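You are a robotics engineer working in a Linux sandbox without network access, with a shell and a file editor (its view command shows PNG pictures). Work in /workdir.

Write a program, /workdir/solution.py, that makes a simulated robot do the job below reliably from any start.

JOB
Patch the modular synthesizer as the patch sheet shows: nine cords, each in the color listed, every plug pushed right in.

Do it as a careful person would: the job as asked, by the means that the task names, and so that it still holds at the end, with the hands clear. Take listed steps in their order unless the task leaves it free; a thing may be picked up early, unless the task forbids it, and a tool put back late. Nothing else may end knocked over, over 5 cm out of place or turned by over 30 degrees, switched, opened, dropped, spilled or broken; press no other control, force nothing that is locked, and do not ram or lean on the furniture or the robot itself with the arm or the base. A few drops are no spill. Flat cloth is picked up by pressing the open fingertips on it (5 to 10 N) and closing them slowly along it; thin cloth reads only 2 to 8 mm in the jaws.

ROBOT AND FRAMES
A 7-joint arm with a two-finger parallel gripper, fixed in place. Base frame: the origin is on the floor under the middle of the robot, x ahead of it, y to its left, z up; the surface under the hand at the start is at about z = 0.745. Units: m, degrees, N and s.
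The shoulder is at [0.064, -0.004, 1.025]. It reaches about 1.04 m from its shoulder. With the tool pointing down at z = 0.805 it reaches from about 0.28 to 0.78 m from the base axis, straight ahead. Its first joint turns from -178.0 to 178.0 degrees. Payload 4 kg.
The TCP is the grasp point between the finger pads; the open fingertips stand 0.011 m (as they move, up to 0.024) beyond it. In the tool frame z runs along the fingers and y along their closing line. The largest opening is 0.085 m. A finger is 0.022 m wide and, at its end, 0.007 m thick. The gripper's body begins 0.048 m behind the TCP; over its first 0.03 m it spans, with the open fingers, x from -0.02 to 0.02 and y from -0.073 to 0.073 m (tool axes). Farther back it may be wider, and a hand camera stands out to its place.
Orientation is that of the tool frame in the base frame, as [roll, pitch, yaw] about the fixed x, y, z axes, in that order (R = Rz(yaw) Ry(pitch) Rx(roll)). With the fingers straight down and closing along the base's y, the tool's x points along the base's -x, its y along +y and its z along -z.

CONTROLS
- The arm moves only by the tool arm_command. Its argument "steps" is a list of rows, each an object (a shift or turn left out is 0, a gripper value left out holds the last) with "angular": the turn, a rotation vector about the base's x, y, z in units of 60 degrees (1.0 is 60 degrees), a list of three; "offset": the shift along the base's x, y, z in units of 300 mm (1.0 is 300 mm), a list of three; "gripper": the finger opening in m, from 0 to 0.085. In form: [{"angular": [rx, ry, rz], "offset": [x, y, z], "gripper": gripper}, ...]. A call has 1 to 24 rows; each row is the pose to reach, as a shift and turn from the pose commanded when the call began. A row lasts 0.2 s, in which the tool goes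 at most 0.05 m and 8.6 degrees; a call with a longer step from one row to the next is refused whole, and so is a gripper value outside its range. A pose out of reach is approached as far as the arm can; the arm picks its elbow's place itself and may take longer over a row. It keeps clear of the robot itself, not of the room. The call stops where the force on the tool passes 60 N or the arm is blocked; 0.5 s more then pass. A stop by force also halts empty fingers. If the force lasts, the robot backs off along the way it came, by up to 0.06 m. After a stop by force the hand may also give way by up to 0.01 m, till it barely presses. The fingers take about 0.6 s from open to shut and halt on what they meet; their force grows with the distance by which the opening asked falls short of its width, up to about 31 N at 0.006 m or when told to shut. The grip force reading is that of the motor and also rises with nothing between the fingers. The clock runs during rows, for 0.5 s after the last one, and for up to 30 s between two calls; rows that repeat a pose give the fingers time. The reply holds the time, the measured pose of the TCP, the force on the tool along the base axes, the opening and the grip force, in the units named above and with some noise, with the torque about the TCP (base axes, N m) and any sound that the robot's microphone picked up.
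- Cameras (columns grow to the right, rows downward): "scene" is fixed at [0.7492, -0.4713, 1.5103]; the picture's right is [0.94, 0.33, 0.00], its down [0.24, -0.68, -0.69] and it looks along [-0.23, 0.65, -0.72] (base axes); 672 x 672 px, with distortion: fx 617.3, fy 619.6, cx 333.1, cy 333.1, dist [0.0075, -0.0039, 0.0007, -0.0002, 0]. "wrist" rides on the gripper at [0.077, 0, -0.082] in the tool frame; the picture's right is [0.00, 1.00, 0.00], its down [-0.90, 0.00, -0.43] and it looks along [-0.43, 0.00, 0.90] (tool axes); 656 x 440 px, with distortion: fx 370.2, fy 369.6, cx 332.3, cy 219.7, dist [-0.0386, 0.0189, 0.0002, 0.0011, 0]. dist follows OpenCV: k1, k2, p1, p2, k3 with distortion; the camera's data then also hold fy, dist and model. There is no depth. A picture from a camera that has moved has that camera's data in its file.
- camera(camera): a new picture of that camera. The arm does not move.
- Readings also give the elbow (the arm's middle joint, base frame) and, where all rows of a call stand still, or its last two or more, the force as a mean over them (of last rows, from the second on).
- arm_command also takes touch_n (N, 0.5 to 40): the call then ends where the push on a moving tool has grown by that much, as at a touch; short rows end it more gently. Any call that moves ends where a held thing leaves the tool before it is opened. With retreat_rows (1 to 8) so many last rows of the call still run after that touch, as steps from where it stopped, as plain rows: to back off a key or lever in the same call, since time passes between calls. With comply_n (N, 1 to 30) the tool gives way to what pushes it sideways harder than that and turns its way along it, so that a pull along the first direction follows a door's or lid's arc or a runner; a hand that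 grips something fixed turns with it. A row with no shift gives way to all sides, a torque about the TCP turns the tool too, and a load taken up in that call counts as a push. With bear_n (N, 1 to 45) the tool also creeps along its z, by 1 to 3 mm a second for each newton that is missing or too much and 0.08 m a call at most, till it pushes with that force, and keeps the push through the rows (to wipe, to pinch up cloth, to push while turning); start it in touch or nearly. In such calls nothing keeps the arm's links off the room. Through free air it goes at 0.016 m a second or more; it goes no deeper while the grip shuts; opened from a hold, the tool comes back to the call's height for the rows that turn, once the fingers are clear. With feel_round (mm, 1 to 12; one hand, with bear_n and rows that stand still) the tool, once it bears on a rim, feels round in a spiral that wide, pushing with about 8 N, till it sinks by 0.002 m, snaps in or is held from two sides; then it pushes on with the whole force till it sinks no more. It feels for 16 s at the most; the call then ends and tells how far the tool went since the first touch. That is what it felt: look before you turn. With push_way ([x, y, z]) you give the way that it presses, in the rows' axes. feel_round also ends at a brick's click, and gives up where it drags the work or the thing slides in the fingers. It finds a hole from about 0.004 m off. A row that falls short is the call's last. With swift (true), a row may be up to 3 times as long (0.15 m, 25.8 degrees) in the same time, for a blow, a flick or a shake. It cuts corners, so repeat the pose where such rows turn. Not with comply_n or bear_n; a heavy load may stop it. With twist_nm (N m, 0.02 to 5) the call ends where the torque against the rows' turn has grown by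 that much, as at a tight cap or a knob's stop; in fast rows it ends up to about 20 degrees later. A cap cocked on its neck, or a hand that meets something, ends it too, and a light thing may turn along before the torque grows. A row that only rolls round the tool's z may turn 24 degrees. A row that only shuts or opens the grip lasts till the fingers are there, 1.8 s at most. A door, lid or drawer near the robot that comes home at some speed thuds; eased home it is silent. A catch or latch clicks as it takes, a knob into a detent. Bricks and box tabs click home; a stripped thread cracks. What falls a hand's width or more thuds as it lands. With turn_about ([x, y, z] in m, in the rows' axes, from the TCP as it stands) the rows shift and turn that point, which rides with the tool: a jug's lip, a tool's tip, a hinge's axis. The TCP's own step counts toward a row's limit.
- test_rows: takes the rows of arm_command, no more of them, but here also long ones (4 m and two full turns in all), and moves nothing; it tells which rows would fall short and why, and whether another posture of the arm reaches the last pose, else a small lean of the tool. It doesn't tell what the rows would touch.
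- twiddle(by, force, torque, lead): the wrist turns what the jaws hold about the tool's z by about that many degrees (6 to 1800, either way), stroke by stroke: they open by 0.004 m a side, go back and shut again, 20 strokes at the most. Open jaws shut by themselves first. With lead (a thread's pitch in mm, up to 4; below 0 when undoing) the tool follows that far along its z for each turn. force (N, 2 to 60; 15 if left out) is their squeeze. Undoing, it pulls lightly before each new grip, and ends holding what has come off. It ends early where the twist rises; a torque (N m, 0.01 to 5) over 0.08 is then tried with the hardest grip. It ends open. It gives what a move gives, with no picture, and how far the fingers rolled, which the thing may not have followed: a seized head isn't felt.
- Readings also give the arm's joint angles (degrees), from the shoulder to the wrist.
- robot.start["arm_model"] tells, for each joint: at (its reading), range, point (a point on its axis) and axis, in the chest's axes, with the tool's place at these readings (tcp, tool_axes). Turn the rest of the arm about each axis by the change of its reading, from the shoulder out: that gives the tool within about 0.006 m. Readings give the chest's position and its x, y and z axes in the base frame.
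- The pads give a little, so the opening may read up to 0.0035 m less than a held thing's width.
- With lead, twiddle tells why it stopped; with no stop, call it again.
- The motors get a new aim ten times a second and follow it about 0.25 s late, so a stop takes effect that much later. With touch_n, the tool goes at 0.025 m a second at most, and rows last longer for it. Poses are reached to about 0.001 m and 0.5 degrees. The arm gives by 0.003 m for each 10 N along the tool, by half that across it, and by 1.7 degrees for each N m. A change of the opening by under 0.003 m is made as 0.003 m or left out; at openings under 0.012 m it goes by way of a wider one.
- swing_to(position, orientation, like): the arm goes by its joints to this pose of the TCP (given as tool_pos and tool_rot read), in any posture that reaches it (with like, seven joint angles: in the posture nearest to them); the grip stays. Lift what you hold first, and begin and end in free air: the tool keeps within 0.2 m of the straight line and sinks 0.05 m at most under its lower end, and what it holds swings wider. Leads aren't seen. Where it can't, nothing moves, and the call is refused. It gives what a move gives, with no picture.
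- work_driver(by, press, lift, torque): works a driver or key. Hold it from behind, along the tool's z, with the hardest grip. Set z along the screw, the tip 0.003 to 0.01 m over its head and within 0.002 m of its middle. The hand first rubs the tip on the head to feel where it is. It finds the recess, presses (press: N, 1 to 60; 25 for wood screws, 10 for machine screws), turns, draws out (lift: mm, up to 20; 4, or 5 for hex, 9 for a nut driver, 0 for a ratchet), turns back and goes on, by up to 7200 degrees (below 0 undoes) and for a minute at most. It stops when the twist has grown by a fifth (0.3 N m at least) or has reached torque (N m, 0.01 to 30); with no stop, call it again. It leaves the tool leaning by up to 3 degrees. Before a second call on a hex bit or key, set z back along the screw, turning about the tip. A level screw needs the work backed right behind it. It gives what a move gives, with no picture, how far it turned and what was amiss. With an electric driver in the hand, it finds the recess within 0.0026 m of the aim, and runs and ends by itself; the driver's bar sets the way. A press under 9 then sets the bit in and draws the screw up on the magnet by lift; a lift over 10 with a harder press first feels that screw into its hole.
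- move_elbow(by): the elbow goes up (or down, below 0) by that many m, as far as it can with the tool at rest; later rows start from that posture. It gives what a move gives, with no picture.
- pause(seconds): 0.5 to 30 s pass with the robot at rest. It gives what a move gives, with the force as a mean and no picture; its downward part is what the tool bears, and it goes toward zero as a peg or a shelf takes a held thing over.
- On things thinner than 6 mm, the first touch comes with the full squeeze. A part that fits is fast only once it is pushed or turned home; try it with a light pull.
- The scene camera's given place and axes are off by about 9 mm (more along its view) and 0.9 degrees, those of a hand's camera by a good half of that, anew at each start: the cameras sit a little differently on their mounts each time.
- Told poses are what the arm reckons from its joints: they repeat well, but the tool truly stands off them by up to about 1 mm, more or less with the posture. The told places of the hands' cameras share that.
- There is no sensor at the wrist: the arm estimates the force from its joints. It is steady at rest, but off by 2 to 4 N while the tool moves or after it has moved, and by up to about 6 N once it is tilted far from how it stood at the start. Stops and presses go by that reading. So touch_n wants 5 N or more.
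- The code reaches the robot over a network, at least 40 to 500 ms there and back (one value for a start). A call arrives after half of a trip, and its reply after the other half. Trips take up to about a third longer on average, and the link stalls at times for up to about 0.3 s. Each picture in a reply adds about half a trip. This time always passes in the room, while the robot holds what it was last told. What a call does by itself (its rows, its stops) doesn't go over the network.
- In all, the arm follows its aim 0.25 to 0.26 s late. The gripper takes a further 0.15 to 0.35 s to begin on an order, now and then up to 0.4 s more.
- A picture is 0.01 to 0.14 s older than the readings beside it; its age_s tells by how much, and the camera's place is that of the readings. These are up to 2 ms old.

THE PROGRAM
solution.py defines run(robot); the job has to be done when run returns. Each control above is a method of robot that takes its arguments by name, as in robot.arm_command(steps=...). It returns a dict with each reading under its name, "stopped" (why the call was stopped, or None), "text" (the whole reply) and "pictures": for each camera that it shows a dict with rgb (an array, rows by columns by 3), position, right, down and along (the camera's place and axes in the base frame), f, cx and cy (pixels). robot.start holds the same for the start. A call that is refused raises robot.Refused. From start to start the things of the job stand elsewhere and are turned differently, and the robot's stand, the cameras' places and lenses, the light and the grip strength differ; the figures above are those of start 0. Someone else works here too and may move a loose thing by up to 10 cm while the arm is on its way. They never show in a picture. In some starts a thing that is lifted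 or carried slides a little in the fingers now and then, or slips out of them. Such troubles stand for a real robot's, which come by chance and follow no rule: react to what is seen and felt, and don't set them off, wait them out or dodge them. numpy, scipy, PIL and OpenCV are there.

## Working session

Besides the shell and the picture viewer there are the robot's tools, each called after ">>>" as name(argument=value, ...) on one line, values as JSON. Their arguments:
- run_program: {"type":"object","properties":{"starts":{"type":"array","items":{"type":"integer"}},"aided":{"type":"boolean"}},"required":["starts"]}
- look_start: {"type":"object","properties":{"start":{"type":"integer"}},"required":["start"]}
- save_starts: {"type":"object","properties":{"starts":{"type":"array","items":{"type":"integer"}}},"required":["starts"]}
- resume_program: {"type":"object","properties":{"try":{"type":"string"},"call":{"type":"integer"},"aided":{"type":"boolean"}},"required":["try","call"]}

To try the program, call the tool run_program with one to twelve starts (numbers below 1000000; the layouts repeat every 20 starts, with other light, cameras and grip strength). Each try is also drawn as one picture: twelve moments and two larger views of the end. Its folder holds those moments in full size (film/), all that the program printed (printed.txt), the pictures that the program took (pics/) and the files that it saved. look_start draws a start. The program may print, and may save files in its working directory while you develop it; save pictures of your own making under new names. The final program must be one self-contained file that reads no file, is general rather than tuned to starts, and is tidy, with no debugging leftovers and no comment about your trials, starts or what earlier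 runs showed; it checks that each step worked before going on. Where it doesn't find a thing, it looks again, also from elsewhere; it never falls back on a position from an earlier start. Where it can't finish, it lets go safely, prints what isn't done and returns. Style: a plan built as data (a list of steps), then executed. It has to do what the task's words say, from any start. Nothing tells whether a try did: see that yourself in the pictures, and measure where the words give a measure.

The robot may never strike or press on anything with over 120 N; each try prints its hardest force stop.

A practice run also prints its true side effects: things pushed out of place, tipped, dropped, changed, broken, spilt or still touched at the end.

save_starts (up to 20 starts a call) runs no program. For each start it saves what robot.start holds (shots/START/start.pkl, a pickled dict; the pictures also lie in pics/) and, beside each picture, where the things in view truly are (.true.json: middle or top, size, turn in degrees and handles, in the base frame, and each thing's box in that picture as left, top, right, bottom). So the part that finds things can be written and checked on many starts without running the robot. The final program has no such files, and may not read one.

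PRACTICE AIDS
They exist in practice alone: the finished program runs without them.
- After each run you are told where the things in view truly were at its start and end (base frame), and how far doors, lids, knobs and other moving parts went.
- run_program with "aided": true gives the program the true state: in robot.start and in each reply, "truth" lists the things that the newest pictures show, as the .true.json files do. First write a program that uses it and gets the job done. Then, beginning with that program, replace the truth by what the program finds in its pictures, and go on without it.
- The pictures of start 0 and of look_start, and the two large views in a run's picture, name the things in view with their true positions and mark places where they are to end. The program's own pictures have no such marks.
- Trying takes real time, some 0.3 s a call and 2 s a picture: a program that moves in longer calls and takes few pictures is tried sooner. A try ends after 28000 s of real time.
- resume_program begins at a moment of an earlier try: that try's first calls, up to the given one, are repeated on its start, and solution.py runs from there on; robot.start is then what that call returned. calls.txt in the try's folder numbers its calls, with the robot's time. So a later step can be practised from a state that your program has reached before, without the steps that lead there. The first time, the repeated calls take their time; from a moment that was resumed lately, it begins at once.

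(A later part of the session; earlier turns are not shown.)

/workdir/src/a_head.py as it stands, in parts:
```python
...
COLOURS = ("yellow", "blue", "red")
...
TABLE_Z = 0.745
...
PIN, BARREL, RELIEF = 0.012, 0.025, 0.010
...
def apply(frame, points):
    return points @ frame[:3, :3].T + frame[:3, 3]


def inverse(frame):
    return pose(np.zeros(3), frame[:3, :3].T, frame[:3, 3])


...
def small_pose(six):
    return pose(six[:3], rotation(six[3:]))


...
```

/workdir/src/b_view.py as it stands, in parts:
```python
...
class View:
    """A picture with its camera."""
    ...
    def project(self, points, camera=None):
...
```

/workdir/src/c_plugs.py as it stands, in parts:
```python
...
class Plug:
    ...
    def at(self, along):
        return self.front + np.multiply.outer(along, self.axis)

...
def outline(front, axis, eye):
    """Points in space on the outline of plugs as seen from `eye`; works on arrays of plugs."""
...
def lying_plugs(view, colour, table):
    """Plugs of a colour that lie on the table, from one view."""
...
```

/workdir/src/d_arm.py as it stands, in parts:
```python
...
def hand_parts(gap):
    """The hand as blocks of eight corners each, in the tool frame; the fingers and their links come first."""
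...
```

```bash
cd /workdir && cat src/b_view.py src/c_plugs.py
```

```text
# ---------------------------------------------------------------- pictures

def sample(image, pixels):
    """Bilinear values of an image at pixel places of any shape."""
    flat = np.asarray(pixels, np.float32).reshape(-1, 2)
    padded = np.zeros((len(flat) // 256 * 256 + 256, 2), np.float32)
    padded[:len(flat)] = flat
    values = cv2.remap(image, padded.reshape(-1, 256, 2), None, cv2.INTER_LINEAR, borderMode=cv2.BORDER_REPLICATE)
    return values.reshape(-1)[:len(flat)].reshape(np.shape(pixels)[:-1])


def disc(radius):
    return cv2.getStructuringElement(cv2.MORPH_ELLIPSE, (2 * radius + 1, 2 * radius + 1))


class View:
    """A picture with its camera."""

    def __init__(self, picture, correction=np.zeros(6)):
        self.rgb = picture["rgb"]
        self.focal = np.array([picture["f"], picture.get("fy", picture["f"])], float)
        self.centre = np.array([picture["cx"], picture["cy"]], float)
        self.distortion = np.array(picture.get("dist", np.zeros(5)), float)
        turn = Rotation.from_matrix(np.column_stack([picture[k] for k in ("right", "down", "along")])).as_matrix()
        self.told = pose(np.array(picture["position"], float), turn)
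        self.camera = self.told @ small_pose(correction)
        self.grey = cv2.cvtColor(self.rgb, cv2.COLOR_RGB2GRAY).astype(np.float32)
        self.hand = np.zeros(self.grey.shape, np.float32)
        self.tool = None
        self._masks, self._fields = None, {}

    @property
    def place(self):
        return self.camera[:3, 3]

    def project(self, points, camera=None):
        camera = self.camera if camera is None else camera
        local = (points - camera[:3, 3]) @ camera[:3, :3]
        depth = np.maximum(local[..., 2], 1e-4)
        x, y = np.clip(local[..., 0] / depth, -4, 4), np.clip(local[..., 1] / depth, -4, 4)
        k1, k2, p1, p2, k3 = self.distortion
        r = np.minimum(x * x + y * y, 2.0)
        radial = 1 + r * (k1 + r * (k2 + r * k3))
        bent = np.stack([x * radial + 2 * p1 * x * y + p2 * (r + 2 * x * x),
                         y * radial + p1 * (r + 2 * y * y) + 2 * p2 * x * y], -1)
        return bent * self.focal + self.centre

    def rays(self, pixels):
        """Directions through pixels, scaled to unit depth."""
        matrix = np.array([[self.focal[0], 0, self.centre[0]], [0, self.focal[1], self.centre[1]], [0, 0, 1]])
        flat = cv2.undistortPoints(np.asarray(pixels, float).reshape(-1, 1, 2), matrix, self.distortion)[:, 0]
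        return np.column_stack([flat, np.ones(len(flat))]) @ self.camera[:3, :3].T

    def pixel_size(self, points):
        """Metres per pixel at these points."""
        return np.maximum((points - self.place) @ self.camera[:3, 2], 1e-4) / self.focal[0]

    def shows(self, pixels, margin=2):
        """Which pixel places lie in the picture and are not behind the hand."""
        height, width = self.grey.shape
        inside = np.all((pixels >= margin) & (pixels <= np.array([width, height]) - 1 - margin), -1)
        return inside & (sample(self.hand, pixels) < 0.5)

    @property
    def masks(self):
        if self._masks is None:
            self._masks = colour_masks(self.rgb)
        return self._masks

    @property
    def cords(self):
        return self.masks["yellow"] | self.masks["blue"] | self.masks["red"]

    def field(self, colour):
        """Signed distance in pixels to the outline of a colour, positive inside; other cords may cross it."""
        if colour not in self._fields:
            mask = self.masks[colour]
            mask = mask | (cv2.morphologyEx(mask, cv2.MORPH_CLOSE, disc(7)) & cv2.dilate(self.cords & ~mask, disc(1)))
            inner = cv2.distanceTransform(mask, cv2.DIST_L2, cv2.DIST_MASK_PRECISE)
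            outer = cv2.distanceTransform(1 - mask, cv2.DIST_L2, cv2.DIST_MASK_PRECISE)
            signed = np.where(mask > 0, inner - 0.5, 0.5 - np.minimum(outer, 200)).astype(np.float32)
            self._fields[colour] = cv2.GaussianBlur(signed, (0, 0), 0.6)
        return self._fields[colour]


def colour_masks(rgb):
    """Where a picture shows the yellow, blue and red of the cords."""
    hue, saturation, value = cv2.split(cv2.cvtColor(cv2.GaussianBlur(rgb.astype(np.float32), (0, 0), 0.6), cv2.COLOR_RGB2HSV))
    chroma = saturation * value
    masks = {
        "yellow": (hue > 36) & (hue < 70) & (saturation > 0.55) & (chroma > 22),
        "blue": (hue > 205) & (hue < 240) & (saturation > 0.42) & (chroma > 22),
        "red": ((hue < 13) | (hue > 345)) & (saturation > 0.55) & (chroma > 25),
    }
    return {name: cv2.morphologyEx(mask.astype(np.uint8), cv2.MORPH_CLOSE, disc(1)) for name, mask in masks.items()}


# ---------------------------------------------------------------- finding the panel

def panel_edges():
    """Points on the printed edges of the panel, their normals from dark to light, and which are straight."""
    points, normals = [], []
    half = MODULE_WIDTH / 2 - 0.0003
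    for x in MODULE_X[::2]:
        for side in (-1, 1):
            for y in np.linspace(PANEL_FRONT + 0.004, PANEL_BACK - 0.004, 25):
                points.append([x + side * half, y, 0])
                normals.append(-side * X)
        for y, normal in ((PANEL_FRONT, Y), (PANEL_BACK, -Y)):
            for shift in np.linspace(-0.016, 0.016, 9):
                points.append([x + shift, y, 0])
                normals.append(normal)
    straight = len(points)
    for jack in JACKS.values():
        light = np.floor(jack[0] / MODULE_WIDTH) % 2 == 0
        for angle in np.linspace(0, 2 * np.pi, 16, endpoint=False):
            out = np.array([np.cos(angle), np.sin(angle), 0])
            points.append(jack * [1, 1, 0] + RING_RADIUS * out)
            normals.append(out if light else -out)
    return np.array(points), np.array(normals), np.arange(len(points)) < straight


EDGE_POINTS, EDGE_NORMALS, EDGE_STRAIGHT = panel_edges()


def panel_pose(four):
    return pose(four[:3], rotation(UP * four[3]))


def panel_numbers(panel):
    return np.append(panel[:3, 3], np.arctan2(panel[1, 0], panel[0, 0]))


def guess_panels(view, height):
    """Likely poses of the panel, from its stripes in a picture laid flat at the panel's height."""
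    cell, reach, half = 0.005, 220, 46
    xs = np.arange(-reach, reach + 1) * cell
    grid = np.stack([*np.meshgrid(xs, xs), np.full((len(xs), len(xs)), height)], -1)
    pixels = view.project(grid)
    flat = cv2.GaussianBlur(np.log(sample(view.grey, pixels) + 15), (0, 0), 1)
    flat = np.tanh((flat - cv2.GaussianBlur(flat, (0, 0), 8)) / 0.25) * view.shows(pixels)
    local = grid[reach - half:reach + half + 1, reach - half:reach + half + 1]
    places = grid[half:-half, half:-half]
    found = []
    for yaw in np.radians(np.arange(-180, 180, 2.0)):
        turn = rotation(UP * yaw)
        x, y = local @ turn[:, 0], local @ turn[:, 1]
        inside = (np.abs(x) < 4 * MODULE_WIDTH) & (y > PANEL_FRONT) & (y < PANEL_BACK)
        stripes = np.where(np.floor(x / MODULE_WIDTH) % 2 == 0, 1, -1) * inside / inside.sum()
        match = cv2.matchTemplate(flat.astype(np.float32), stripes.astype(np.float32), cv2.TM_CCORR)
        match[places @ turn[:, 1] < 0.15] = -1
        best = np.unravel_index(match.argmax(), match.shape)
        found.append((match[best], np.append(places[best], yaw)))
    guesses = []
    for score, four in sorted(found, key=lambda item: -item[0]):
        if score > 0.2 and all(norm(four[:2] - other[:2]) > 0.04 for other in guesses):
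            guesses.append(four)
    return [panel_pose(four) for four in guesses[:3]]


def match_edges(view, panel, reach):
    """The panel's edges near where they are expected: indices, pixels, normals in the picture, share found."""
    index = np.flatnonzero(EDGE_STRAIGHT | (reach < 0.0035))
    offsets = np.linspace(-reach, reach, 25)
    pixels = view.project(apply(panel, EDGE_POINTS[index, None] + offsets[:, None] * EDGE_NORMALS[index, None]))
    free = view.shows(pixels).all(1) & (sample(view.cords.astype(np.float32), pixels).max(1) < 0.3)
    profile = np.log(sample(view.grey, pixels) + 10)
    slope = np.gradient(cv2.GaussianBlur(np.exp(profile), (5, 1), 1), axis=1)
    peak = np.clip(slope.argmax(1), 2, len(offsets) - 3)
    rows = np.arange(len(index))
    before, at, after = (slope[rows, peak + k] for k in (-1, 0, 1))
    fine = np.clip(0.5 * (after - before) / np.maximum(2 * at - before - after, 1e-6), -1, 1)
    rise = profile[rows, np.minimum(peak + 5, 24)] - profile[rows, np.maximum(peak - 5, 0)]
    good = free & (rise > 0.25) & (at >= slope.max(1))
    found = pixels[rows, peak] + fine[:, None] * (pixels[rows, peak + 1] - pixels[rows, peak - 1]) / 2
    tangent = view.project(apply(panel, EDGE_POINTS[index] + 1e-3 * np.cross(UP, EDGE_NORMALS[index]))) - pixels[:, 12]
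    normal = unit(tangent[:, ::-1] * [1, -1])
    return index[good], found[good], normal[good], free.sum()


def fit_panel(views, panel, reaches, correction=None, height_error=0.003):
    """Fit the panel's pose to views, and the hand camera's correction too if one is given.

    Returns the pose, the correction and the share of the visible edges that agree.
    """
    first = panel_numbers(panel)
    numbers = first if correction is None else np.append(first, correction)

    def misfit(x, matches):
        parts = []
        for view, (index, found, normal, _) in zip(views, matches):
            camera = view.camera if correction is None else view.told @ small_pose(x[4:])
            parts.append(np.sum((view.project(apply(panel_pose(x), EDGE_POINTS[index]), camera) - found) * normal, 1))
        return np.concatenate(parts)

    def with_priors(x, matches):
        spread = np.array([0.05, 0.05, height_error, 0.2] + [0.005] * 3 + [0.01] * 3)[:len(x)]
        return np.append(misfit(x, matches), np.tile((x - np.append(first, np.zeros(len(x) - 4))) / spread * 0.1, 8))

    share = 0.0
    for reach in reaches:
        matches = [match_edges(view, panel_pose(numbers), reach) for view in views]
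        if sum(len(match[0]) for match in matches) < 30:
            return panel, correction, 0.0
        numbers = least_squares(with_priors, numbers, args=(matches,), x_scale=0.01, loss="cauchy",
                                f_scale=max(0.4, reach * 300), max_nfev=25).x
        share = np.sum(np.abs(misfit(numbers, matches)) < 0.8) / sum(match[3] for match in matches)
        if correction is not None:
            for view in views:
                view.camera = view.told @ small_pose(numbers[4:])
    return panel_pose(numbers), None if correction is None else numbers[4:], share


# ---------------------------------------------------------------- finding plugs

@dataclass
class Plug:
    colour: str
    front: np.ndarray    # middle of the barrel's front face
    axis: np.ndarray     # from the cord to the pin
    misfit: float = 0.0  # of its outline in the pictures, in metres

    def at(self, along):
        return self.front + np.multiply.outer(along, self.axis)

    @property
    def middle(self):
        return self.at(-BARREL / 2)

    def moved(self, frame):
        return Plug(self.colour, apply(frame, self.front), frame[:3, :3] @ self.axis, self.misfit)


def outline_table():
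    """Points of a plug's coloured outline: place along it, radius, angle from its side toward its front."""
    half = [(s, BARREL_RADIUS, 0) for s in np.linspace(-0.022, -0.002, 6)]
    half += [(-0.028, 0.0035, 0), (-0.031, 0.0032, 0), (-0.034, 0.0029, 0)]
    half += [(0, BARREL_RADIUS, angle) for angle in (20, 40, 55, 70, 84)]
    half += [(-0.0255, 0.0047, angle) for angle in (-12, -24)]
    return np.array(half + [(s, radius, 180 - angle) for s, radius, angle in half])


OUTLINE = outline_table()


def outline(front, axis, eye):
    """Points in space on the outline of plugs as seen from `eye`; works on arrays of plugs."""
    sight = unit(eye - front + axis * BARREL / 2)
    side = unit(np.cross(axis, sight))
    forward = np.cross(side, axis) * np.where(np.sum(axis * sight, -1, keepdims=True) < 0, 1, -1)
    along, radius, angle = (OUTLINE[:, k, None] for k in range(3))
    return (front[..., None, :] + along * axis[..., None, :]
            + radius * (np.cos(np.radians(angle)) * side[..., None, :] + np.sin(np.radians(angle)) * forward[..., None, :]))


def colour_depth(view, colour, points):
    """How far, in metres, points appear inside a colour, and which of them the view shows."""
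    pixels = view.project(points)
    return sample(view.field(colour), pixels) * view.pixel_size(points), view.shows(pixels)


def plug_misfit(views, colour, front, axis):
    """Mean distance of plugs' outlines from the outline of their colour, over the views that show them."""
    total, count = 0.0, 0.0
    spine = front[..., None, :] + np.array([-0.004, -0.012, -0.021, -0.03, -0.039])[:, None] * axis[..., None, :]
    for view in views:
        depth, shown = colour_depth(view, colour, outline(front, axis, view.place))
        inner, _ = colour_depth(view, colour, spine)
        error = np.minimum(np.abs(depth), 0.002).mean(-1) + np.clip(0.0005 - inner, 0, 0.002).mean(-1)
        seen = shown.mean(-1) > 0.9
        total, count = total + error * seen, count + seen
    return np.where(count > 0, total / np.maximum(count, 1), 1.0), count


def fit_plug(views, plug, height=None):
    """Fit a plug to the views that show it; with `height`, it is taken to lie at about that height."""
    views = [view for view in views if view.shows(view.project(outline(plug.front, plug.axis, view.place))).mean() > 0.9]
    across = axes(plug.axis, np.roll(plug.axis, 1) * [1, -1, 1] + 1e-3)[:, :2]

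    def unpack(x):
        axis = unit(plug.axis + across @ x[3:] / 20)
        return plug.middle + x[:3] / 1000 + axis * BARREL / 2, axis

    def misfit(x):
        front, axis = unpack(x)
        parts = [colour_depth(view, plug.colour, outline(front, axis, view.place))[0] * 1000 for view in views]
        if height is not None:
            parts.append(np.tile([(front[2] - axis[2] * BARREL / 2 - height) * 200, axis[2] * 4], 3))
        return np.concatenate(parts + [x * 0.03])

    x = robust_fit(misfit, np.zeros(5), 0.1, (0.8, 0.5, 0.3, 0.3, 0.3, 0.3))
    front, axis = unpack(x)
    return Plug(plug.colour, front, axis, float(plug_misfit(views, plug.colour, front, axis)[0]))


def robust_fit(misfit, x, step, scales):
    """Gauss-Newton steps that give little weight to errors beyond each of the scales in turn."""
    for scale in scales:
        error = misfit(x)
        slope = np.column_stack([(misfit(x + d) - misfit(x - d)) / (2 * step) for d in np.eye(len(x)) * step])
        weight = 1 / np.sqrt(1 + (error / scale) ** 2)
        x = x + np.clip(np.linalg.lstsq(slope * weight[:, None], -error * weight, rcond=None)[0], -3, 3)
    return x


def sphere_directions(count):
    k = np.arange(count) + 0.5
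    z, angle = 1 - 2 * k / count, np.pi * (1 + 5 ** 0.5) * k
    return np.column_stack([np.sqrt(1 - z * z) * np.cos(angle), np.sqrt(1 - z * z) * np.sin(angle), z])


def ridge_pixels(view, colour):
    """Pixels along the middle of a colour's patches, and the half width there."""
    field = view.field(colour)
    rows, columns = np.nonzero((field > 1.0) & (field > cv2.dilate(field, disc(1)) - 0.3))
    return np.column_stack([columns, rows]).astype(float), field[rows, columns]


def best_plugs(views, colour, seeds, scores, directions, limit, height=None, views_needed=1):
    """Plugs that fit at the seed points, the best first."""
    plugs = []
    shifts = np.linspace(-0.01, 0.01, 7)[:, None, None] + BARREL / 2
    for _ in range(16):
        if not len(seeds):
            break
        near = norm(seeds - seeds[scores.argmax()]) < 0.012
        weights = np.exp((scores[near] - scores.max()) / 0.0003)
        centre = weights @ seeds[near] / weights.sum()
        fronts = (centre + shifts * directions).reshape(-1, 3)
        tried = np.tile(directions, (len(shifts), 1))
        errors, count = plug_misfit(views, colour, fronts, tried)
        errors[count < views_needed] = 1
        first = errors.argmin()
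        second = np.where(tried @ tried[first] < 0.5, errors, 1).argmin()
        fits = [fit_plug(views, Plug(colour, fronts[k], tried[k]), height) for k in (first, second) if errors[k] < 0.0016]
        plug = min(fits, key=lambda fit: fit.misfit, default=None)
        if plug is not None and plug.misfit < limit:
            plugs.append(plug)
            near |= norm(seeds[:, None] - plug.at(np.linspace(-0.03, 0, 7))).min(1) < 0.006
        seeds, scores = seeds[~near], scores[~near]
    return distinct(plugs)


def distinct(plugs):
    kept = []
    for plug in sorted(plugs, key=lambda plug: plug.misfit):
        spine = plug.at(np.linspace(-BARREL, 0, 6))
        if all(other.colour != plug.colour or norm(spine - other.middle).min() > 0.007 for other in kept):
            kept.append(plug)
    return kept


def lying_plugs(view, colour, table):
    """Plugs of a colour that lie on the table, from one view."""
    pixels, half_width = ridge_pixels(view, colour)
    if not len(pixels):
        return []
    rays = view.rays(pixels)
    height = table + BARREL_RADIUS
    points = view.place + rays * ((height - view.place[2]) / np.minimum(rays[:, 2], -0.05))[:, None]
    radius = half_width * view.pixel_size(points)
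    thick = (radius > 0.0031) & (radius < 0.007) & (rays[:, 2] < -0.3)
    angles = np.radians(np.arange(0, 360, 10))
    directions = np.column_stack([np.cos(angles), np.sin(angles), 0 * angles])
    return best_plugs([view], colour, points[thick], -np.abs(radius[thick] - 0.0045), directions, 0.0007, height)


def plugs_in_space(views, colour, wanted):
    """Plugs of a colour in any attitude, from views taken from several places; `wanted` limits the search."""
    seeds = []
    for view in views:
        pixels, half_width = ridge_pixels(view, colour)
        if len(pixels):
            depths = np.outer(view.focal[0] * BARREL_RADIUS / half_width, np.linspace(0.72, 1.3, 40))
            points = (view.place + view.rays(pixels)[:, None] * depths[..., None]).reshape(-1, 3)
            seeds.append(points[wanted(points)])
    seeds = np.concatenate(seeds or [np.zeros((0, 3))])
    if not len(seeds):
        return []
    depths, shown = map(np.array, zip(*(colour_depth(view, colour, seeds) for view in views)))
    thick = shown & (depths > 0.003)
    good = (thick.sum(0) >= 2) & (thick.sum(0) >= shown.sum(0) - 1)
    scores = np.where(thick, np.minimum(depths, 0.0045) - 0.0025, 0).sum(0)
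    plugs = best_plugs(views, colour, seeds[good], scores[good], sphere_directions(220), 0.0008, views_needed=2)
    return [plug for plug in plugs if wanted(plug.middle[None])[0]]
```

```bash
cd /workdir && cat src/d_arm.py dev/e5.py dev/lib1.py dev/e2.py
```

```text
# ---------------------------------------------------------------- the arm

def block(xs, ys, zs):
    return np.array(list(itertools.product(xs, ys, zs)), float)


def hand_parts(gap):
    """The hand as blocks of eight corners each, in the tool frame; the fingers and their links come first."""
    y, z = gap / 2, FINGER_END - 0.013 * (gap / 0.085) ** 2
    knuckle = 0.063 + 0.12 * gap

    def link(half, inner, outer, heights):
        return np.array([[x, sides[k], heights[k]] for x in (-half, half) for sides in (inner, outer) for k in (0, 1)])

    finger = [
        block((-0.011, 0.011), (y, y + 0.007), (z - 0.0375, z)),
        link(0.008, (y + 0.007, y + 0.007), (y + 0.011, y + 0.0135), (z - 0.004, z - 0.018)),
        block((-0.008, 0.008), (y + 0.007, y + 0.0135), (z - 0.0375, z - 0.018)),
        link(0.0195, (y + 0.004, 0.01), (y + 0.031, knuckle), (z - 0.038, -0.056)),
    ]
    camera = block((-0.013, 0.013), (-0.013, 0.013), (-0.036, 0.0)) @ about(Y, -25.5).T + [0.077, 0, -0.082]
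    body = [
        block((-0.02, 0.02), (-knuckle, knuckle), (-0.08, -0.048)),
        block((-0.027, 0.027), (-0.04, 0.04), (-0.3, -0.07)),
        block((-0.04, 0.04), (-0.027, 0.027), (-0.3, -0.07)),
        block((-0.058, -0.03), (-0.017, 0.017), (-0.12, -0.07)),
        block((0.03, 0.075), (-0.047, 0.047), (-0.165, -0.125)),
        camera,
    ]
    return finger + [part * [1, -1, 1] for part in finger] + body


def hand_points(gap):
    """Points all over the hand, closest together on the fingers."""
    points = []
    for index, part in enumerate(hand_parts(gap)):
        corners = part.reshape(2, 2, 2, 3)
        spacing = 0.005 if index % 4 < 3 and index < 8 else 0.009 if index < 9 or index > 12 else 0.016
        edges = (corners[1, 0, 0], corners[0, 1, 1] - corners[0, 0, 1] + corners[0, 0, 0], corners[0, 0, 1])
        steps = [np.linspace(0, 1, int(np.ceil(norm(edge - corners[0, 0, 0]) / spacing)) + 1) for edge in edges]
        weights = [np.column_stack([1 - f, f]) for f in steps]
        grid = np.einsum("ai,bj,ck,ijkd->abcd", *weights, corners)
        skin = np.ones(grid.shape[:3], bool)
        skin[1:-1, 1:-1, 1:-1] = False
        points.append(grid[skin])
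    return np.concatenate(points)


class Kinematics:
    """The arm's joints, for many postures at once."""

    def __init__(self, start):
        model, chest = start["arm_model"], np.array(start["chest position"])
        self.zero, self.range = np.radians(model["at"]), np.radians(model["range"])
        self.points, self.axes = np.array(model["point"]) + chest, unit(model["axis"])
        self.tool = pose(np.array(model["tcp"]) + chest, Rotation.from_matrix(np.array(model["tool_axes"]).T).as_matrix())
        self.cross = np.array([np.cross(np.eye(3), axis) for axis in self.axes])
        self.shoulder = self.points[1]

    def forward(self, joints):
        """Tool places, tool rotations, Jacobians and the joints' places."""
        turn, shift = np.tile(np.eye(3), (len(joints), 1, 1)), np.zeros((len(joints), 3))
        points, directions = [], []
        for angle, point, axis, cross in zip((joints - self.zero).T, self.points, self.axes, self.cross):
            points.append(turn @ point + shift)
            directions.append(turn @ axis)
            turn = turn @ (np.eye(3) + np.sin(angle)[:, None, None] * cross + (1 - np.cos(angle))[:, None, None] * (cross @ cross))
            shift = points[-1] - turn @ point
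        place = turn @ self.tool[:3, 3] + shift
        points, directions = np.stack(points, 1), np.stack(directions, 1)
        jacobian = np.concatenate([np.cross(directions, place[:, None] - points), 0.3 * directions], 2).transpose(0, 2, 1)
        return place, turn @ self.tool[:3, :3], jacobian, points

    def step(self, joints, goals, wish=None):
        """One least-motion step toward the goal poses: new joints, error before it, the elbow's height."""
        place, turn, jacobian, points = self.forward(joints)
        error = np.concatenate([goals[:, :3, 3] - place, 0.3 * rotation_vector(goals[:, :3, :3] @ turn.transpose(0, 2, 1))], 1)
        solver = jacobian.transpose(0, 2, 1) @ np.linalg.inv(jacobian @ jacobian.transpose(0, 2, 1) + 2e-5 * np.eye(6))
        change = (solver @ error[..., None])[..., 0]
        if wish is not None:
            change += wish - (solver @ jacobian @ wish[..., None])[..., 0]
        change *= np.minimum(1, 0.35 / np.maximum(np.abs(change).max(1, keepdims=True), 1e-9))
        return joints + change, norm(error), points[:, 3, 2]

    def margin(self, joints):
        """Degrees to the nearest end of a joint's range; the elbow's ends count as a little farther off."""
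        room = np.minimum(joints - self.range[:, 0], self.range[:, 1] - joints)
        room[..., 3] = np.minimum(2 * (self.range[3, 1] - joints[..., 3]), joints[..., 3] - np.radians(12))
        return np.degrees(room.min(-1))

    def postures(self, goals):
        """For each pose the plainest posture, elbow up, and its margin, which is negative out of reach."""
        goals = np.repeat(np.asarray(goals), 4, 0)
        wrist = goals[:, :3, 3] - 0.31 * goals[:, :3, 2] - self.shoulder
        bearing = np.arctan2(wrist[:, 1], wrist[:, 0])
        joints = np.tile([[0, 0.5, 0, 1.5, 0, q6, q7] for q6 in (1.1, -0.9) for q7 in (1.0, -1.0)], (len(goals) // 4, 1))
        joints[:, 0] = bearing
        for k in range(45):
            wish = np.maximum(self.range[:, 0] + 0.25 - joints, 0) - np.maximum(joints - self.range[:, 1] + 0.25, 0)
            wish[:, 2] -= 0.4 * joints[:, 2]
            joints, error, _ = self.step(joints, goals, wish * (k < 38))
            joints[:, ::2] = (joints[:, ::2] + np.pi) % (2 * np.pi) - np.pi
            joints[:, 1::2] = np.clip(joints[:, 1::2], self.range[1::2, 0], self.range[1::2, 1])
        margin = np.where(error < 0.002, self.margin(joints), -1 - 100 * error)
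        cost = np.abs(joints[:, 2::2]) @ [1, 0.5, 0.2] + 0.2 * np.maximum(12 - margin, 0) + 10 * (margin < 0)
        best = np.arange(0, len(goals), 4) + cost.reshape(-1, 4).argmin(1)
        return joints[best], margin[best]

    def track(self, joints, paths):
        """What the arm makes of rows: last joints, least margin and lowest elbow, for several paths."""
        joints = np.broadcast_to(joints, (len(paths), 7)).copy()
        margin, elbow = np.full(len(paths), 90.0), np.full(len(paths), 9.0)
        for k in range(max(map(len, paths))):
            goals = np.array([path[min(k, len(path) - 1)] for path in paths])
            for _ in range(3):
                joints, error, height = self.step(joints, goals)
            margin = np.minimum(margin, np.where(error < 0.003, self.margin(joints), -1))
            elbow = np.minimum(elbow, height)
        return joints, margin, elbow


class Arm:
    """The robot's controls, in terms of poses."""

    def __init__(self, robot):
        self.robot = robot
        start = robot.start
        if "arm_model" not in start:  #DBG
            start = pickle.load(open(f"/workdir/shots/{int(os.getcwd().split('start')[-1].split('_')[0]) % 20}/start.pkl", "rb"))  #DBG
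        self.kinematics = Kinematics(start)
        self.note(robot.start)
        self.correction = np.zeros(6)
        self.mounts = []
        self.calls, self.shots, self.began = 0, 0, time.time()  #DBG

    def note(self, reply):
        self.reply = reply
        self.pose = pose(np.array(reply["tool_pos"]), Rotation.from_euler("xyz", reply["tool_rot"], degrees=True).as_matrix())
        self.joints = np.radians(reply["joint angles"])
        self.gap = reply["finger_gap"]
        self.force = np.array(reply["wrist_force"])
        return not reply["stopped"] and "out of reach" not in reply["text"]

    def say(self, tag, goal=None):  #DBG
        self.calls += 1; r = self.reply  #DBG
        skip = ('time', 'tool_pos', 'tool_rot', 'wrist_force', 'ft_torque', 'finger_gap', 'gripper_force', 'joint angles', 'elbow', 'chest position', 'chest axes', "joints allow a turn about the tool's z of", 'mean force')  #DBG
        extra = [l for l in r['text'].split('\n') if l.split(':')[0] not in skip]  #DBG
        err = '' if goal is None else np.round((self.pose[:3, 3] - goal[:3, 3]) * 1e3, 1)  #DBG
        log(f"    #{self.calls} {tag} t={r['time']} w={time.time() - self.began:.0f}", r['tool_pos'], err, 'F', r['wrist_force'], r['finger_gap'], np.round(r['joint angles']).astype(int), *extra)  #DBG

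    def follow(self, rows, grip=None, **options):
        """Go through the rows from the measured pose; tells whether all were reached."""
        for first in range(0, len(rows), 24):
            steps = [{"offset": ((row[:3, 3] - self.pose[:3, 3]) / 0.3).tolist(),
                      "angular": (np.degrees(rotation_vector(row[:3, :3] @ self.pose[:3, :3].T)) / 60).tolist()}
                     for row in rows[first:first + 24]]
            if grip is not None:
                steps[0]["gripper"] = float(grip)
            done = self.note(self.robot.arm_command(steps=steps, **options))
            self.say(f"rows{len(steps)}", rows[first:first + 24][-1])  #DBG
            if not done:
                return False
        return True

    def move(self, *poses, step=0.04, turn=7.5, rest=0, grip=None, **options):
        rows = path_through([self.pose, *poses], step, turn)
        return self.follow(np.concatenate([rows] + [rows[-1:]] * rest), grip, **options)

    def shift(self, by, **options):
        return self.move(shifted(self.pose, by), **options)

    def grip(self, gap):
        self.follow([self.pose], gap)

    def swing(self, goal, joints):
        try:
            done = self.note(self.robot.swing_to(
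                position=goal[:3, 3].tolist(), orientation=Rotation.from_matrix(goal[:3, :3]).as_euler("xyz", degrees=True).tolist(),
                like=np.degrees(joints).tolist()))
        except self.robot.Refused as e:  #DBG
            log("swing refused", e); self.calls += 1  #DBG
            return False  #DBG
        except self.robot.Refused:
            return False
        self.say("swing", goal)  #DBG
        return done

    @property
    def mount(self):
        """The hand camera's true pose in the tool frame."""
        told = np.mean(self.mounts, 0)
        return pose(told[:3, 3], Rotation.from_matrix(told[:3, :3]).as_matrix()) @ small_pose(self.correction)

    def look(self):
        picture = self.robot.camera(camera="wrist")["pictures"]["wrist"]
        view = View(picture, self.correction)
        if len(self.mounts) < 8:
            self.mounts.append(inverse(self.pose) @ view.told)
        view.tool = view.camera @ inverse(self.mount)
        for part in hand_parts(self.gap)[:9]:
            hull = cv2.convexHull(view.project(apply(view.tool, part)).astype(np.float32))
            cv2.fillConvexPoly(view.hand, np.round(hull).astype(np.int32), 1.0)
        self.calls += 1; self.shots += 1; view.n = self.calls; log(f"    #{self.calls} look")  #DBG
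        os.makedirs("d", exist_ok=True); cv2.imwrite(f"d/{self.calls:04d}.png", view.rgb[:, :, ::-1]); pickle.dump(dict(pic={k: v for k, v in picture.items() if k != "rgb"}, gap=self.gap, pose=self.pose, tool=view.tool, corr=self.correction), open(f"d/{self.calls:04d}.pkl", "wb"))  #DBG
        return view

    def scene(self):
        view = View(self.robot.camera(camera="scene")["pictures"]["scene"])
        self.calls += 1; log(f"    #{self.calls} scene"); os.makedirs("d", exist_ok=True); cv2.imwrite(f"d/{self.calls:04d}s.png", view.rgb[:, :, ::-1])  #DBG
        return view


CAMERA_MOUNT = pose(np.array([0.077, 0, -0.081]), axes([-0.43, 0, 0.903], Y))


def viewpoint(target, distance, heading, lean):
    """The tool pose whose camera looks at the target, leaning by `lean` degrees along the heading."""
    sight = about(np.cross(heading, UP), lean) @ -UP
    return pose(target - distance * sight, axes(sight, np.cross(heading, UP))) @ inverse(CAMERA_MOUNT)


def go(arm,goal):
    k=arm.kinematics; q,m=k.postures([goal]); rows=path_through([arm.pose,goal])
    e,mm,el=k.track(arm.joints,[rows]); log('go',np.degrees(q[0]).round(),m,np.degrees(e[0]).round(),mm)
    if mm[0]>5 and abs(e[0,2])<0.7 and abs(e[0,4]-q[0,4])<1.5: arm.follow(np.concatenate([rows,rows[-1:]]),0.02)
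    else: arm.swing(goal,q[0])
def run(robot):
    arm=Arm(robot); sc=View(robot.start['pictures']['scene'])
    G=guess_panels(sc,TABLE_Z+CASE_HEIGHT); P=max(G,key=lambda g:fit_panel([sc],g,(0.012,0.006,0.003))[2])
    V=[]
    def see(t,d,h,l):
        go(arm,P@viewpoint(np.array(t),d,about(UP,h)@Y,l)); V.append(arm.look())
    see([0,-0.12,0],0.32,0,0)
    P=guess_panels(V[0],TABLE_Z+CASE_HEIGHT)[0]; P,_,sh=fit_panel(V,P,(0.012,0.006,0.003)); log(panel_numbers(P),sh)
    see([-0.27,-0.13,0],0.31,0,0)
    see([-0.06,-0.03,0],0.22,-45,15)
    see([0.06,-0.03,0],0.22,50,-5)
    see([0.27,-0.13,0],0.31,0,0)
    P[2,3]=TABLE_Z+CASE_HEIGHT
    P,c,sh=fit_panel(V,P,(0.008,0.003,0.0015,0.0015),np.zeros(6)); print(panel_numbers(P).round(4),c.round(4),round(sh,2))
    pickle.dump((P,c),open('cal.pkl','wb'))
import numpy as np, cv2, pickle, time, os
from scipy.spatial.transform import Rotation as Rot
UP=np.array([0,0,1.])
def R_of(r): return Rot.from_euler('xyz',r['tool_rot'],degrees=True).as_matrix()
def unit(v): v=np.asarray(v,float); return v/np.linalg.norm(v)
def frame(z,x):
    z=unit(z); x=unit(x-np.dot(x,z)*z); return np.column_stack([x,np.cross(z,x),z])
def rodr(w): return cv2.Rodrigues(np.asarray(w,float))[0]
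def rvec(R): return Rot.from_matrix(R).as_rotvec()
def hd(az): return np.array([np.cos(np.radians(az)),np.sin(np.radians(az)),0.])
class Kin:
    def __init__(s,start):
        m=start['arm_model']; s.q0=np.radians(m['at']); s.lim=np.radians(m['range']); o=np.array(start['chest position'])
        s.pt=np.array(m['point'])+o; s.ax=np.array([unit(a) for a in m['axis']]); s.tcp=np.array(m['tcp'])+o
        U,_,V=np.linalg.svd(np.array(m['tool_axes']).T); s.R0=U@V
    def fk(s,q):
        R=np.eye(3); t=np.zeros(3); P=np.empty((7,3)); A=np.empty((7,3))
        for i in range(7):
            P[i]=R@s.pt[i]+t; A[i]=R@s.ax[i]; Q=rodr(s.ax[i]*(q[i]-s.q0[i])); t=t+R@(s.pt[i]-Q@s.pt[i]); R=R@Q
        return R@s.tcp+t,R@s.R0,P,A
    def ik(s,p,R,q,it=60,pull=0.15):
        q=q.copy()
        for k in range(it):
            x,M,P,A=s.fk(q); e=np.r_[p-x,0.3*cv2.Rodrigues(R@M.T)[0].ravel()]
            J=np.vstack([np.cross(A,x-P).T,0.3*A.T]); Ji=J.T@np.linalg.inv(J@J.T+1e-4*np.eye(6))
            g=np.zeros(7); g[2]=-pull*q[2]
            g+=0.5*(np.maximum(s.lim[:,0]+0.3-q,0)-np.maximum(q-s.lim[:,1]+0.3,0))
            d=Ji@e+(g-Ji@J@g)*(k<it-10); d*=min(1,0.3/(np.abs(d).max()+1e-9))
            q=np.clip(q+d,s.lim[:,0]+0.02,s.lim[:,1]-0.02)
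            if np.abs(d).max()<1e-3: break
        return q,np.linalg.norm(e)
    def solve(s,p,R):
        w=p-0.3*R[:,2]; az=np.arctan2(w[1],w[0]-0.06); best=None
        for q6 in (1.2,-1.0):
          for q7 in (0,2,-2):
            q,e=s.ik(p,R,np.array([az,0.4,0,1.5,0,q6,q7]))
            c=e*1000+np.abs(q[2])+0.3*abs(q[4])+0.2*abs(q[6])
            if best is None or c<best[0]: best=(c,q,e)
        return best[1],best[2]
class A:
    def __init__(s,robot):
        s.robot=robot; s.r=robot.start; s.sync(); s.n=0
        st=robot.start if 'arm_model' in robot.start else pickle.load(open('/workdir/shots/2/start.pkl','rb'))
        s.kin=Kin(st)
    def sync(s): s.p=np.array(s.r['tool_pos']); s.R=R_of(s.r)
    def say(s,tag,t):
        r=s.r; extra=[l for l in r['text'].split('\n') if l.split(':')[0] not in ('time','tool_pos','tool_rot','wrist_force','ft_torque','finger_gap','gripper_force','joint angles','elbow','chest position','chest axes',"joints allow a turn about the tool's z of")]
        print(tag,'%.1fs t=%.1f'%(time.time()-t,r['time']),'err',np.round((np.array(r['tool_pos'])-s.p)*1e3,1),'%.1f'%np.degrees(np.linalg.norm(rvec(R_of(r)@s.R.T))),r['tool_pos'],'F',r['wrist_force'],'gap',r['finger_gap'],'q',np.round(r['joint angles']).astype(int),*extra,flush=True)
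    def rows(s,poses,grip=None,**kw):
        for i in range(0,len(poses),24):
            ch=poses[i:i+24]
            rows=[dict(offset=list(map(float,(p-s.p)/0.3)),angular=list(map(float,np.degrees(rvec(R@s.R.T))/60))) for p,R in ch]
            if grip is not None:
                for q in rows: q['gripper']=float(grip)
            t=time.time(); r=s.r=s.robot.arm_command(steps=rows,**kw); s.p,s.R=ch[-1]; s.say('move',t)
            if r['stopped'] or 'out of reach' in r['text']: s.sync(); return False
        return True
    def move(s,p=None,R=None,grip=None,step=0.04,astep=7.5,hold=0,about=np.zeros(3),**kw):
        p=s.p if p is None else np.array(p,float); R=s.R if R is None else R
        a=s.p+s.R@about; b=p+R@about; w=rvec(R@s.R.T)
        n=max(1,int(np.ceil(max((np.linalg.norm(b-a)+np.linalg.norm(w)*np.linalg.norm(about))/step,np.degrees(np.linalg.norm(w))/astep))))
        poses=[]
        for k in range(1,n+1):
            M=rodr(w*k/n)@s.R; poses.append((a+(b-a)*k/n-M@about,M))
        return s.rows(poses+[poses[-1]]*hold,grip,**kw)
    def swing(s,p,R):
        q,e=s.kin.solve(np.array(p,float),R); print('ik',np.degrees(q).round(),e); t=time.time()
        s.r=s.robot.swing_to(position=list(map(float,p)),orientation=list(map(float,Rot.from_matrix(R).as_euler('xyz',degrees=True))),like=list(map(float,np.degrees(q))))
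        s.p=np.array(p,float); s.R=R; s.say('swing',t)
        if s.r['stopped']: s.sync()
    def pic(s,cam='wrist',tag=''):
        r=s.robot.camera(camera=cam); s.n+=1
        print('pic',s.n,cam,tag,flush=True)
        pickle.dump(dict(r=dict(r),last=dict(s.r)),open(f'p{s.n:03d}_{cam}.pkl','wb'))
        cv2.imwrite(f'p{s.n:03d}_{cam}.png',r['pictures'][cam]['rgb'][:,:,::-1])
        return r['pictures'][cam]
def grasp_pose(front,a,th,table=0.745,clear=0.0007,h=0.003,side=1):
    """front: barrel front face centre; a: axis (cord->tip); side=1: camera on the cord's side"""
    t=np.radians(th); z=a*np.cos(t)-UP*np.sin(t); x=side*(-a*np.sin(t)-UP*np.cos(t)); R=frame(z,x)
    lead=np.array([-side*0.011,0,0.024]); low=np.array([side*0.011,0,0.024])
    p=np.array(front,float)-a*(h+(R@lead)@a); p[2]=table+clear-(R@low)[2]
    return p,R
def run(robot):
    a=A(robot)
    x=np.load('/workdir/v/x2.npy'); c=x[:3]; u=hd(np.degrees(x[3])); v=np.cross(UP,u)
    jack=lambda uu,vv:c+u*uu+v*vv
    ax=hd(50-90); mid=np.array([0.4685,0.1843,0.7495])
    a.swing(mid+[0,0,0.2],frame(-UP,-ax))
    front=mid+ax*0.0115
    th=60
    p,R=grasp_pose(front,ax,th)
    a.move(p+UP*0.04,R,grip=0.024); a.pic(); a.pic('scene')
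    a.move(p,step=0.015,hold=1); a.pic()
    a.move(grip=0); a.pic()
    M=R_of(a.r); tip=M.T@(front+ax*0.012-np.array(a.r['tool_pos'])); print('tip',tip)
    a.move(p+UP*0.12); a.pic(); a.pic('scene')
    t=np.radians(th); R2=frame(v*np.sin(t)-UP*np.cos(t),UP)
    J=jack(-0.1215,0)
    a.move(J+UP*0.08-v*0.05-R2@tip,R2,about=tip); a.pic(); a.pic('scene')
    a.move(J+UP*0.01-R2@tip,step=0.02,hold=2); a.pic(); a.pic('scene')
    a.move(J+UP*0.002-R2@tip,step=0.02,hold=2); a.pic()
    a.move(bear_n=20,feel_round=4,push_way=[0,0,-1],hold=3); a.sync(); a.pic()
    print('tip now',a.p+a.R@tip-J)
    a.move(grip=0.02); a.pic()
    a.move(a.p-a.R[:,2]*0.05,step=0.02); a.pic(); a.pic('scene')
    a.move(a.p-a.R[:,2]*0.05+UP*0.15); a.pic(); a.pic('scene')
    a.move(J-v*0.1+UP*0.25,frame(-UP,v)); a.pic(); a.pic('scene')
```

View /workdir/start0/pics/000_scene.png

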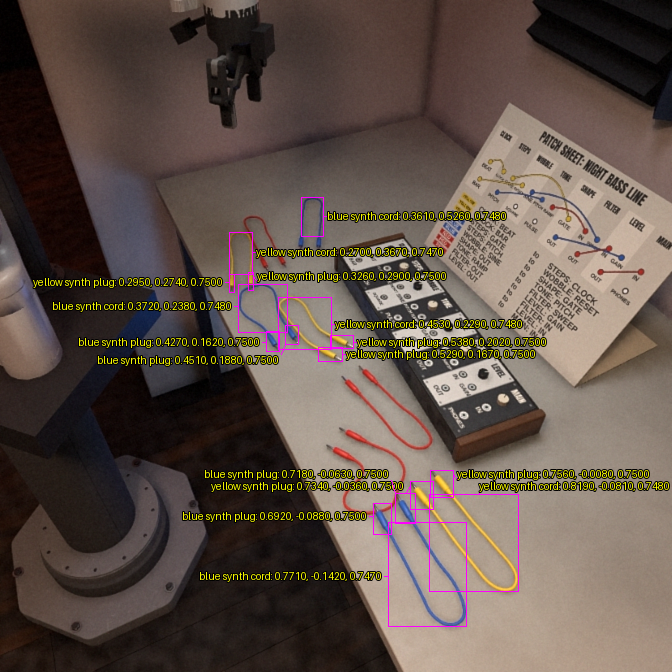

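```bash
cd /workdir && ls runs/007_start0 runs/007_start0/d runs/007_start0/pics && cat runs/007_start0/log.txt | cut -c1-220 && cat runs/007_start0/printed.txt | head -30 | cut -c1-400; cat dev/mont.py; python3 -c "
import json;d=json.load(open('shots/0/pics/000_scene.true.json')) if 0 else None
"; ls shots/0 shots/0/pics
```

```text
runs/007_start0:
cal.pkl
calls.txt
d
film
film.png
log.txt
pics
printed.txt
solution.py

runs/007_start0/d:
0002.pkl
0002.png
0004.pkl
0004.png
0006.pkl
0006.png
0008.pkl
0008.png
0010.pkl
0010.png

runs/007_start0/pics:
000_scene.json
000_scene.png
000_wrist.json
000_wrist.png
003_wrist.json
003_wrist.png
005_wrist.json
005_wrist.png
008_wrist.json
008_wrist.png
011_wrist.json
011_wrist.png
013_wrist.json
013_wrist.png
go [  8.  15.  -0. 103. -20.  43.  46.] [73.944] [ 28.  15.  25. 103. -30.  46.  55.] [35.7927]
    #1 rows20 t=5.1 w=4 [0.5394, 0.1465, 1.009] [-0.6  0.  -0.2] F [-0.1, 1.0, -0.9] 0.02 [ 28  15  24 104 -30  46  55]
    #2 look
[ 0.6662  0.2479  0.8022 -0.8453] 0.9858
go [ 51.   7.  -0. 113.   7.  35. -14.] [64.3805] [ 67.   7.  19. 113.   2.  35.  -9.] [62.2218]
    #3 rows8 t=8.1 w=9 [0.3643, 0.3411, 1.0059] [ 0.5  0.5 -0. ] F [1.2, -0.1, 0.0] 0.02 [ 65   7  16 113   3  35 -10]
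    #4 look
go [  46.   30.    0.  112.   76.   30. -115.] [60.1602] [ 78.  36.  47. 114.  17.  10. -64.] [54.8078]
    #5 swing t=14.7 w=14 [0.5411, 0.2773, 0.9038] [-0.   0.6  0.7] F [-0.5, -1.0, -1.2] 0.02 [  46   30    1  112   75   30 -114]
    #6 look
go [  4.  51.  -0.  55. -21.  75.  93.] [42.2713] [-17.  67. -72.  53.  43.  81.  60.] [36.4759]
    #7 swing t=26.4 w=22 [0.6838, 0.1583, 0.9182] [-0.5 -0.2 -0.3] F [0.3, 0.9, -0.2] 0.02 [  4  51  -1  54 -20  75  92]
    #8 look
go [-15.  41.  -0.  60. -23.  66.  64.] [48.2423] [-11.  41.   9.  61. -30.  68.  67.] [44.0546]
    #9 rows8 t=29.0 w=25 [0.7228, -0.0636, 1.0064] [ 0.7 -0.2  0.5] F [0.7, -0.3, -0.9] 0.02 [-11  41   9  60 -30  68  67]
    #10 look
[ 0.6679  0.2493  0.7963 -0.8498] [ 0.001  -0.0027  0.0061 -0.0006 -0.0037  0.0028] 0.99
import sys,cv2,numpy as np,glob
# usage: mont.py dir cols scale n1 n2 ... (scene pictures may take crop via env CROP=x0,y0,x1,y1)
import os
d,cols,sc=sys.argv[1],int(sys.argv[2]),float(sys.argv[3]); ims=[]
crop=[int(k) for k in os.environ.get('CROP','0,0,672,672').split(',')]
for n in sys.argv[4:]:
    f=(glob.glob(f'{d}/p{int(n):03d}_*.png') or glob.glob(f'{d}/pics/{int(n):03d}_*.png'))[0]; im=cv2.imread(f)
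    if 'scene' in f:
        im=im[crop[1]:crop[3],crop[0]:crop[2]]; k=min(656/im.shape[1],440/im.shape[0]); im=cv2.resize(im,None,fx=k,fy=k,interpolation=cv2.INTER_CUBIC)
        im=cv2.copyMakeBorder(im,0,440-im.shape[0],0,656-im.shape[1],0)
    im=(255*(im/255.)**0.8).astype('uint8')
    cv2.putText(im,n,(5,22),0,.7,(0,255,0),2); ims.append(cv2.resize(im,None,fx=sc,fy=sc,interpolation=cv2.INTER_AREA if sc<1 else cv2.INTER_CUBIC))
while len(ims)%cols: ims.append(ims[0]*0)
cv2.imwrite('/workdir/v/a.png',np.vstack([np.hstack(ims[i:i+cols]) for i in range(0,len(ims),cols)]))
shots/0:
pics
start.pkl

shots/0/pics:
000_scene.json
000_scene.png
000_scene.true.json
000_wrist.json
000_wrist.png
000_wrist.true.json
```

```bash
cd /workdir && cat > dev/L.py <<'EOF'
import sys,glob,pickle,json,os,time
import numpy as np, cv2
src=''.join(open(f).read() for f in sorted(glob.glob('/workdir/src/*.py')))
exec(compile(src,'all','exec'),globals())
np.set_printoptions(precision=4,suppress=True,linewidth=200)
def log(*a): print(*[np.round(x, 4) if isinstance(x, (np.ndarray, float)) else x for x in a])
def rundir(r,s=None): return glob.glob(f'/workdir/runs/{int(r):03d}_start{"*" if s is None else s}')[0]
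def load(d,n,corr=None):
    m=pickle.load(open(f'{d}/d/{n:04d}.pkl','rb')); pic=dict(m['pic']); pic['rgb']=cv2.imread(f'{d}/d/{n:04d}.png')[:,:,::-1].copy()
    v=View(pic,m['corr'] if corr is None else corr); v.meta=m; v.n=n
    mount=inverse(m['tool'])@v.told@small_pose(m['corr'])@inverse(small_pose(m['corr']))
    v.tool=m['tool']
    for part in hand_parts(m['gap'])[:9]:
        hull = cv2.convexHull(v.project(apply(v.tool, part)).astype(np.float32))
        cv2.fillConvexPoly(v.hand, np.round(hull).astype(np.int32), 1.0)
    return v
def views(d,corr=None): return [load(d,int(os.path.basename(f)[:4]),corr) for f in sorted(glob.glob(f'{d}/d/*.pkl'))]
def tile(ims,cols,sc=1,out='/workdir/v/a.png'):
    ims=[cv2.resize(im,None,fx=sc,fy=sc,interpolation=cv2.INTER_AREA if sc<1 else cv2.INTER_CUBIC) if sc!=1 else im for im in ims]
    H=max(i.shape[0] for i in ims); W=max(i.shape[1] for i in ims)
    ims=[cv2.copyMakeBorder(i,0,H-i.shape[0],0,W-i.shape[1],0) for i in ims]
    while len(ims)%cols: ims.append(ims[0]*0)
    cv2.imwrite(out,np.vstack([np.hstack(ims[i:i+cols]) for i in range(0,len(ims),cols)]))
def bgr(v,g=0.8): return (255*(v.rgb[:,:,::-1]/255.)**g).astype('uint8').copy()
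def ip(p,k=1): return tuple(int(round(float(x))) for x in np.clip((np.asarray(p)+0.5)*k-0.5,-5000,5000))
def draw_plug(im,v,p,k=1,col=(0,255,0),txt=True):
    a,b=v.project(p.at(np.array([-BARREL,PIN])))
    for q in v.project(outline(p.front,p.axis,v.place)): cv2.circle(im,ip(q,k),1 if k>1 else 0,col,-1)
    cv2.line(im,ip(a,k),ip(b,k),col,1); cv2.circle(im,ip(b,k),2,col,-1)
    if txt: cv2.putText(im,'%.2f'%(p.misfit*1e3),ip(b+[3,0],k),0,.35,(255,255,255),1)
def truth(s):
    out=[]
    for f in glob.glob(f'/workdir/shots/{s%20}/pics/*.true.json'):
        out+=json.load(open(f))
    return out
EOF
cat > dev/m.py <<'EOF'
import sys,cv2,numpy as np,glob,os
# m.py run start cols scale n1 n2 ...
d=glob.glob(f'/workdir/runs/{int(sys.argv[1]):03d}_start{sys.argv[2]}')[0]; cols,sc=int(sys.argv[3]),float(sys.argv[4]); ims=[]
crop=[int(k) for k in os.environ.get('CROP','0,0,672,672').split(',')]
wc=[int(k) for k in os.environ.get('WCROP','0,0,656,440').split(',')]; W,H=wc[2]-wc[0],wc[3]-wc[1]
names=sys.argv[5:] or [os.path.basename(f)[:4] for f in sorted(glob.glob(d+'/d/*.png'))]
if len(names)==1 and '-' in names[0]:
    a,b=map(int,names[0].split('-')); names=[os.path.basename(f)[:4] for f in sorted(glob.glob(d+'/d/*.png')) if a<=int(os.path.basename(f)[:4])<=b]
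for n in names:
    f=glob.glob(f'{d}/d/{int(n):04d}*.png')[0]; im=cv2.imread(f)
    if f.endswith('s.png'):
        im=im[crop[1]:crop[3],crop[0]:crop[2]]; k=min(W/im.shape[1],H/im.shape[0]); im=cv2.resize(im,None,fx=k,fy=k,interpolation=cv2.INTER_CUBIC)
        im=cv2.copyMakeBorder(im,0,H-im.shape[0],0,W-im.shape[1],0)
    else: im=im[wc[1]:wc[3],wc[0]:wc[2]]
    im=(255*(im/255.)**0.8).astype('uint8')
    im=cv2.resize(im,None,fx=sc,fy=sc,interpolation=cv2.INTER_AREA if sc<1 else cv2.INTER_CUBIC); cv2.putText(im,str(int(n)),(5,18),0,.6,(0,255,0),2); ims.append(im)
while len(ims)%cols: ims.append(ims[0]*0)
cv2.imwrite('/workdir/v/a.png',np.vstack([np.hstack(ims[i:i+cols]) for i in range(0,len(ims),cols)]))
EOF
head -c 900 shots/0/pics/000_scene.true.json; echo; cat > dev/t1.py <<'EOF'
from L import *
ims=[]
for s in (0,1,3,6,8,9,10,13,14,16,17,18):
    d=rundir(7,s); P,c=pickle.load(open(d+'/cal.pkl','rb')); V=views(d,c)
    v=V[0]; im=bgr(v); t=time.time(); n=0
    for col in COLOURS:
        for p in lying_plugs(v,col,TABLE_Z): draw_plug(im,v,p); n+=1
    print(s,n,'%.1f'%(time.time()-t)); ims.append(im)
tile(ims[:6],2,1); tile(ims[6:],2,1,'/workdir/v/b.png')
EOF
cd dev && python3 t1.py
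```

```text
{"time_s": 0.0, "things": [{"name": "yellow synth cord", "centre": [0.27, 0.367, 0.747], "corners": [[0.255, 0.425, 0.747], [0.23, 0.414, 0.747], [0.286, 0.294, 0.75], [0.317, 0.31, 0.749]], "top_z": 0.75, "box": [229, 232, 252, 274]}, {"name": "yellow synth plug", "centre": [0.295, 0.274, 0.75], "size": [0.009, 0.009, 0.047], "yaw": 25.0, "tilt": 90, "foot_top_z": [0.745, 0.754], "box": [229, 274, 234, 292]}, {"name": "yellow synth plug", "centre": [0.326, 0.29, 0.75], "size": [0.009, 0.009, 0.047], "yaw": 112.0, "tilt": 92, "foot_top_z": [0.745, 0.755], "box": [248, 272, 253, 290]}, {"name": "yellow synth cord", "centre": [0.453, 0.229, 0.748], "corners": [[0.518, 0.207, 0.75], [0.415, 0.277, 0.747], [0.4, 0.255, 0.747], [0.508, 0.173, 0.75]], "top_z": 0.75, "box": [278, 297, 331, 349]}, {"name": "yellow synth plug", "centre": [0.529, 0.167, 0.75], "size": [0.009, 0.009, 0.047], "yaw":
0 16 0.5
1 12 0.4
3 15 0.4
6 16 0.5
8 9 0.3
9 14 0.5
10 11 0.4
13 14 0.4
14 17 0.5
16 11 0.4
17 11 0.3
18 11 0.3
```

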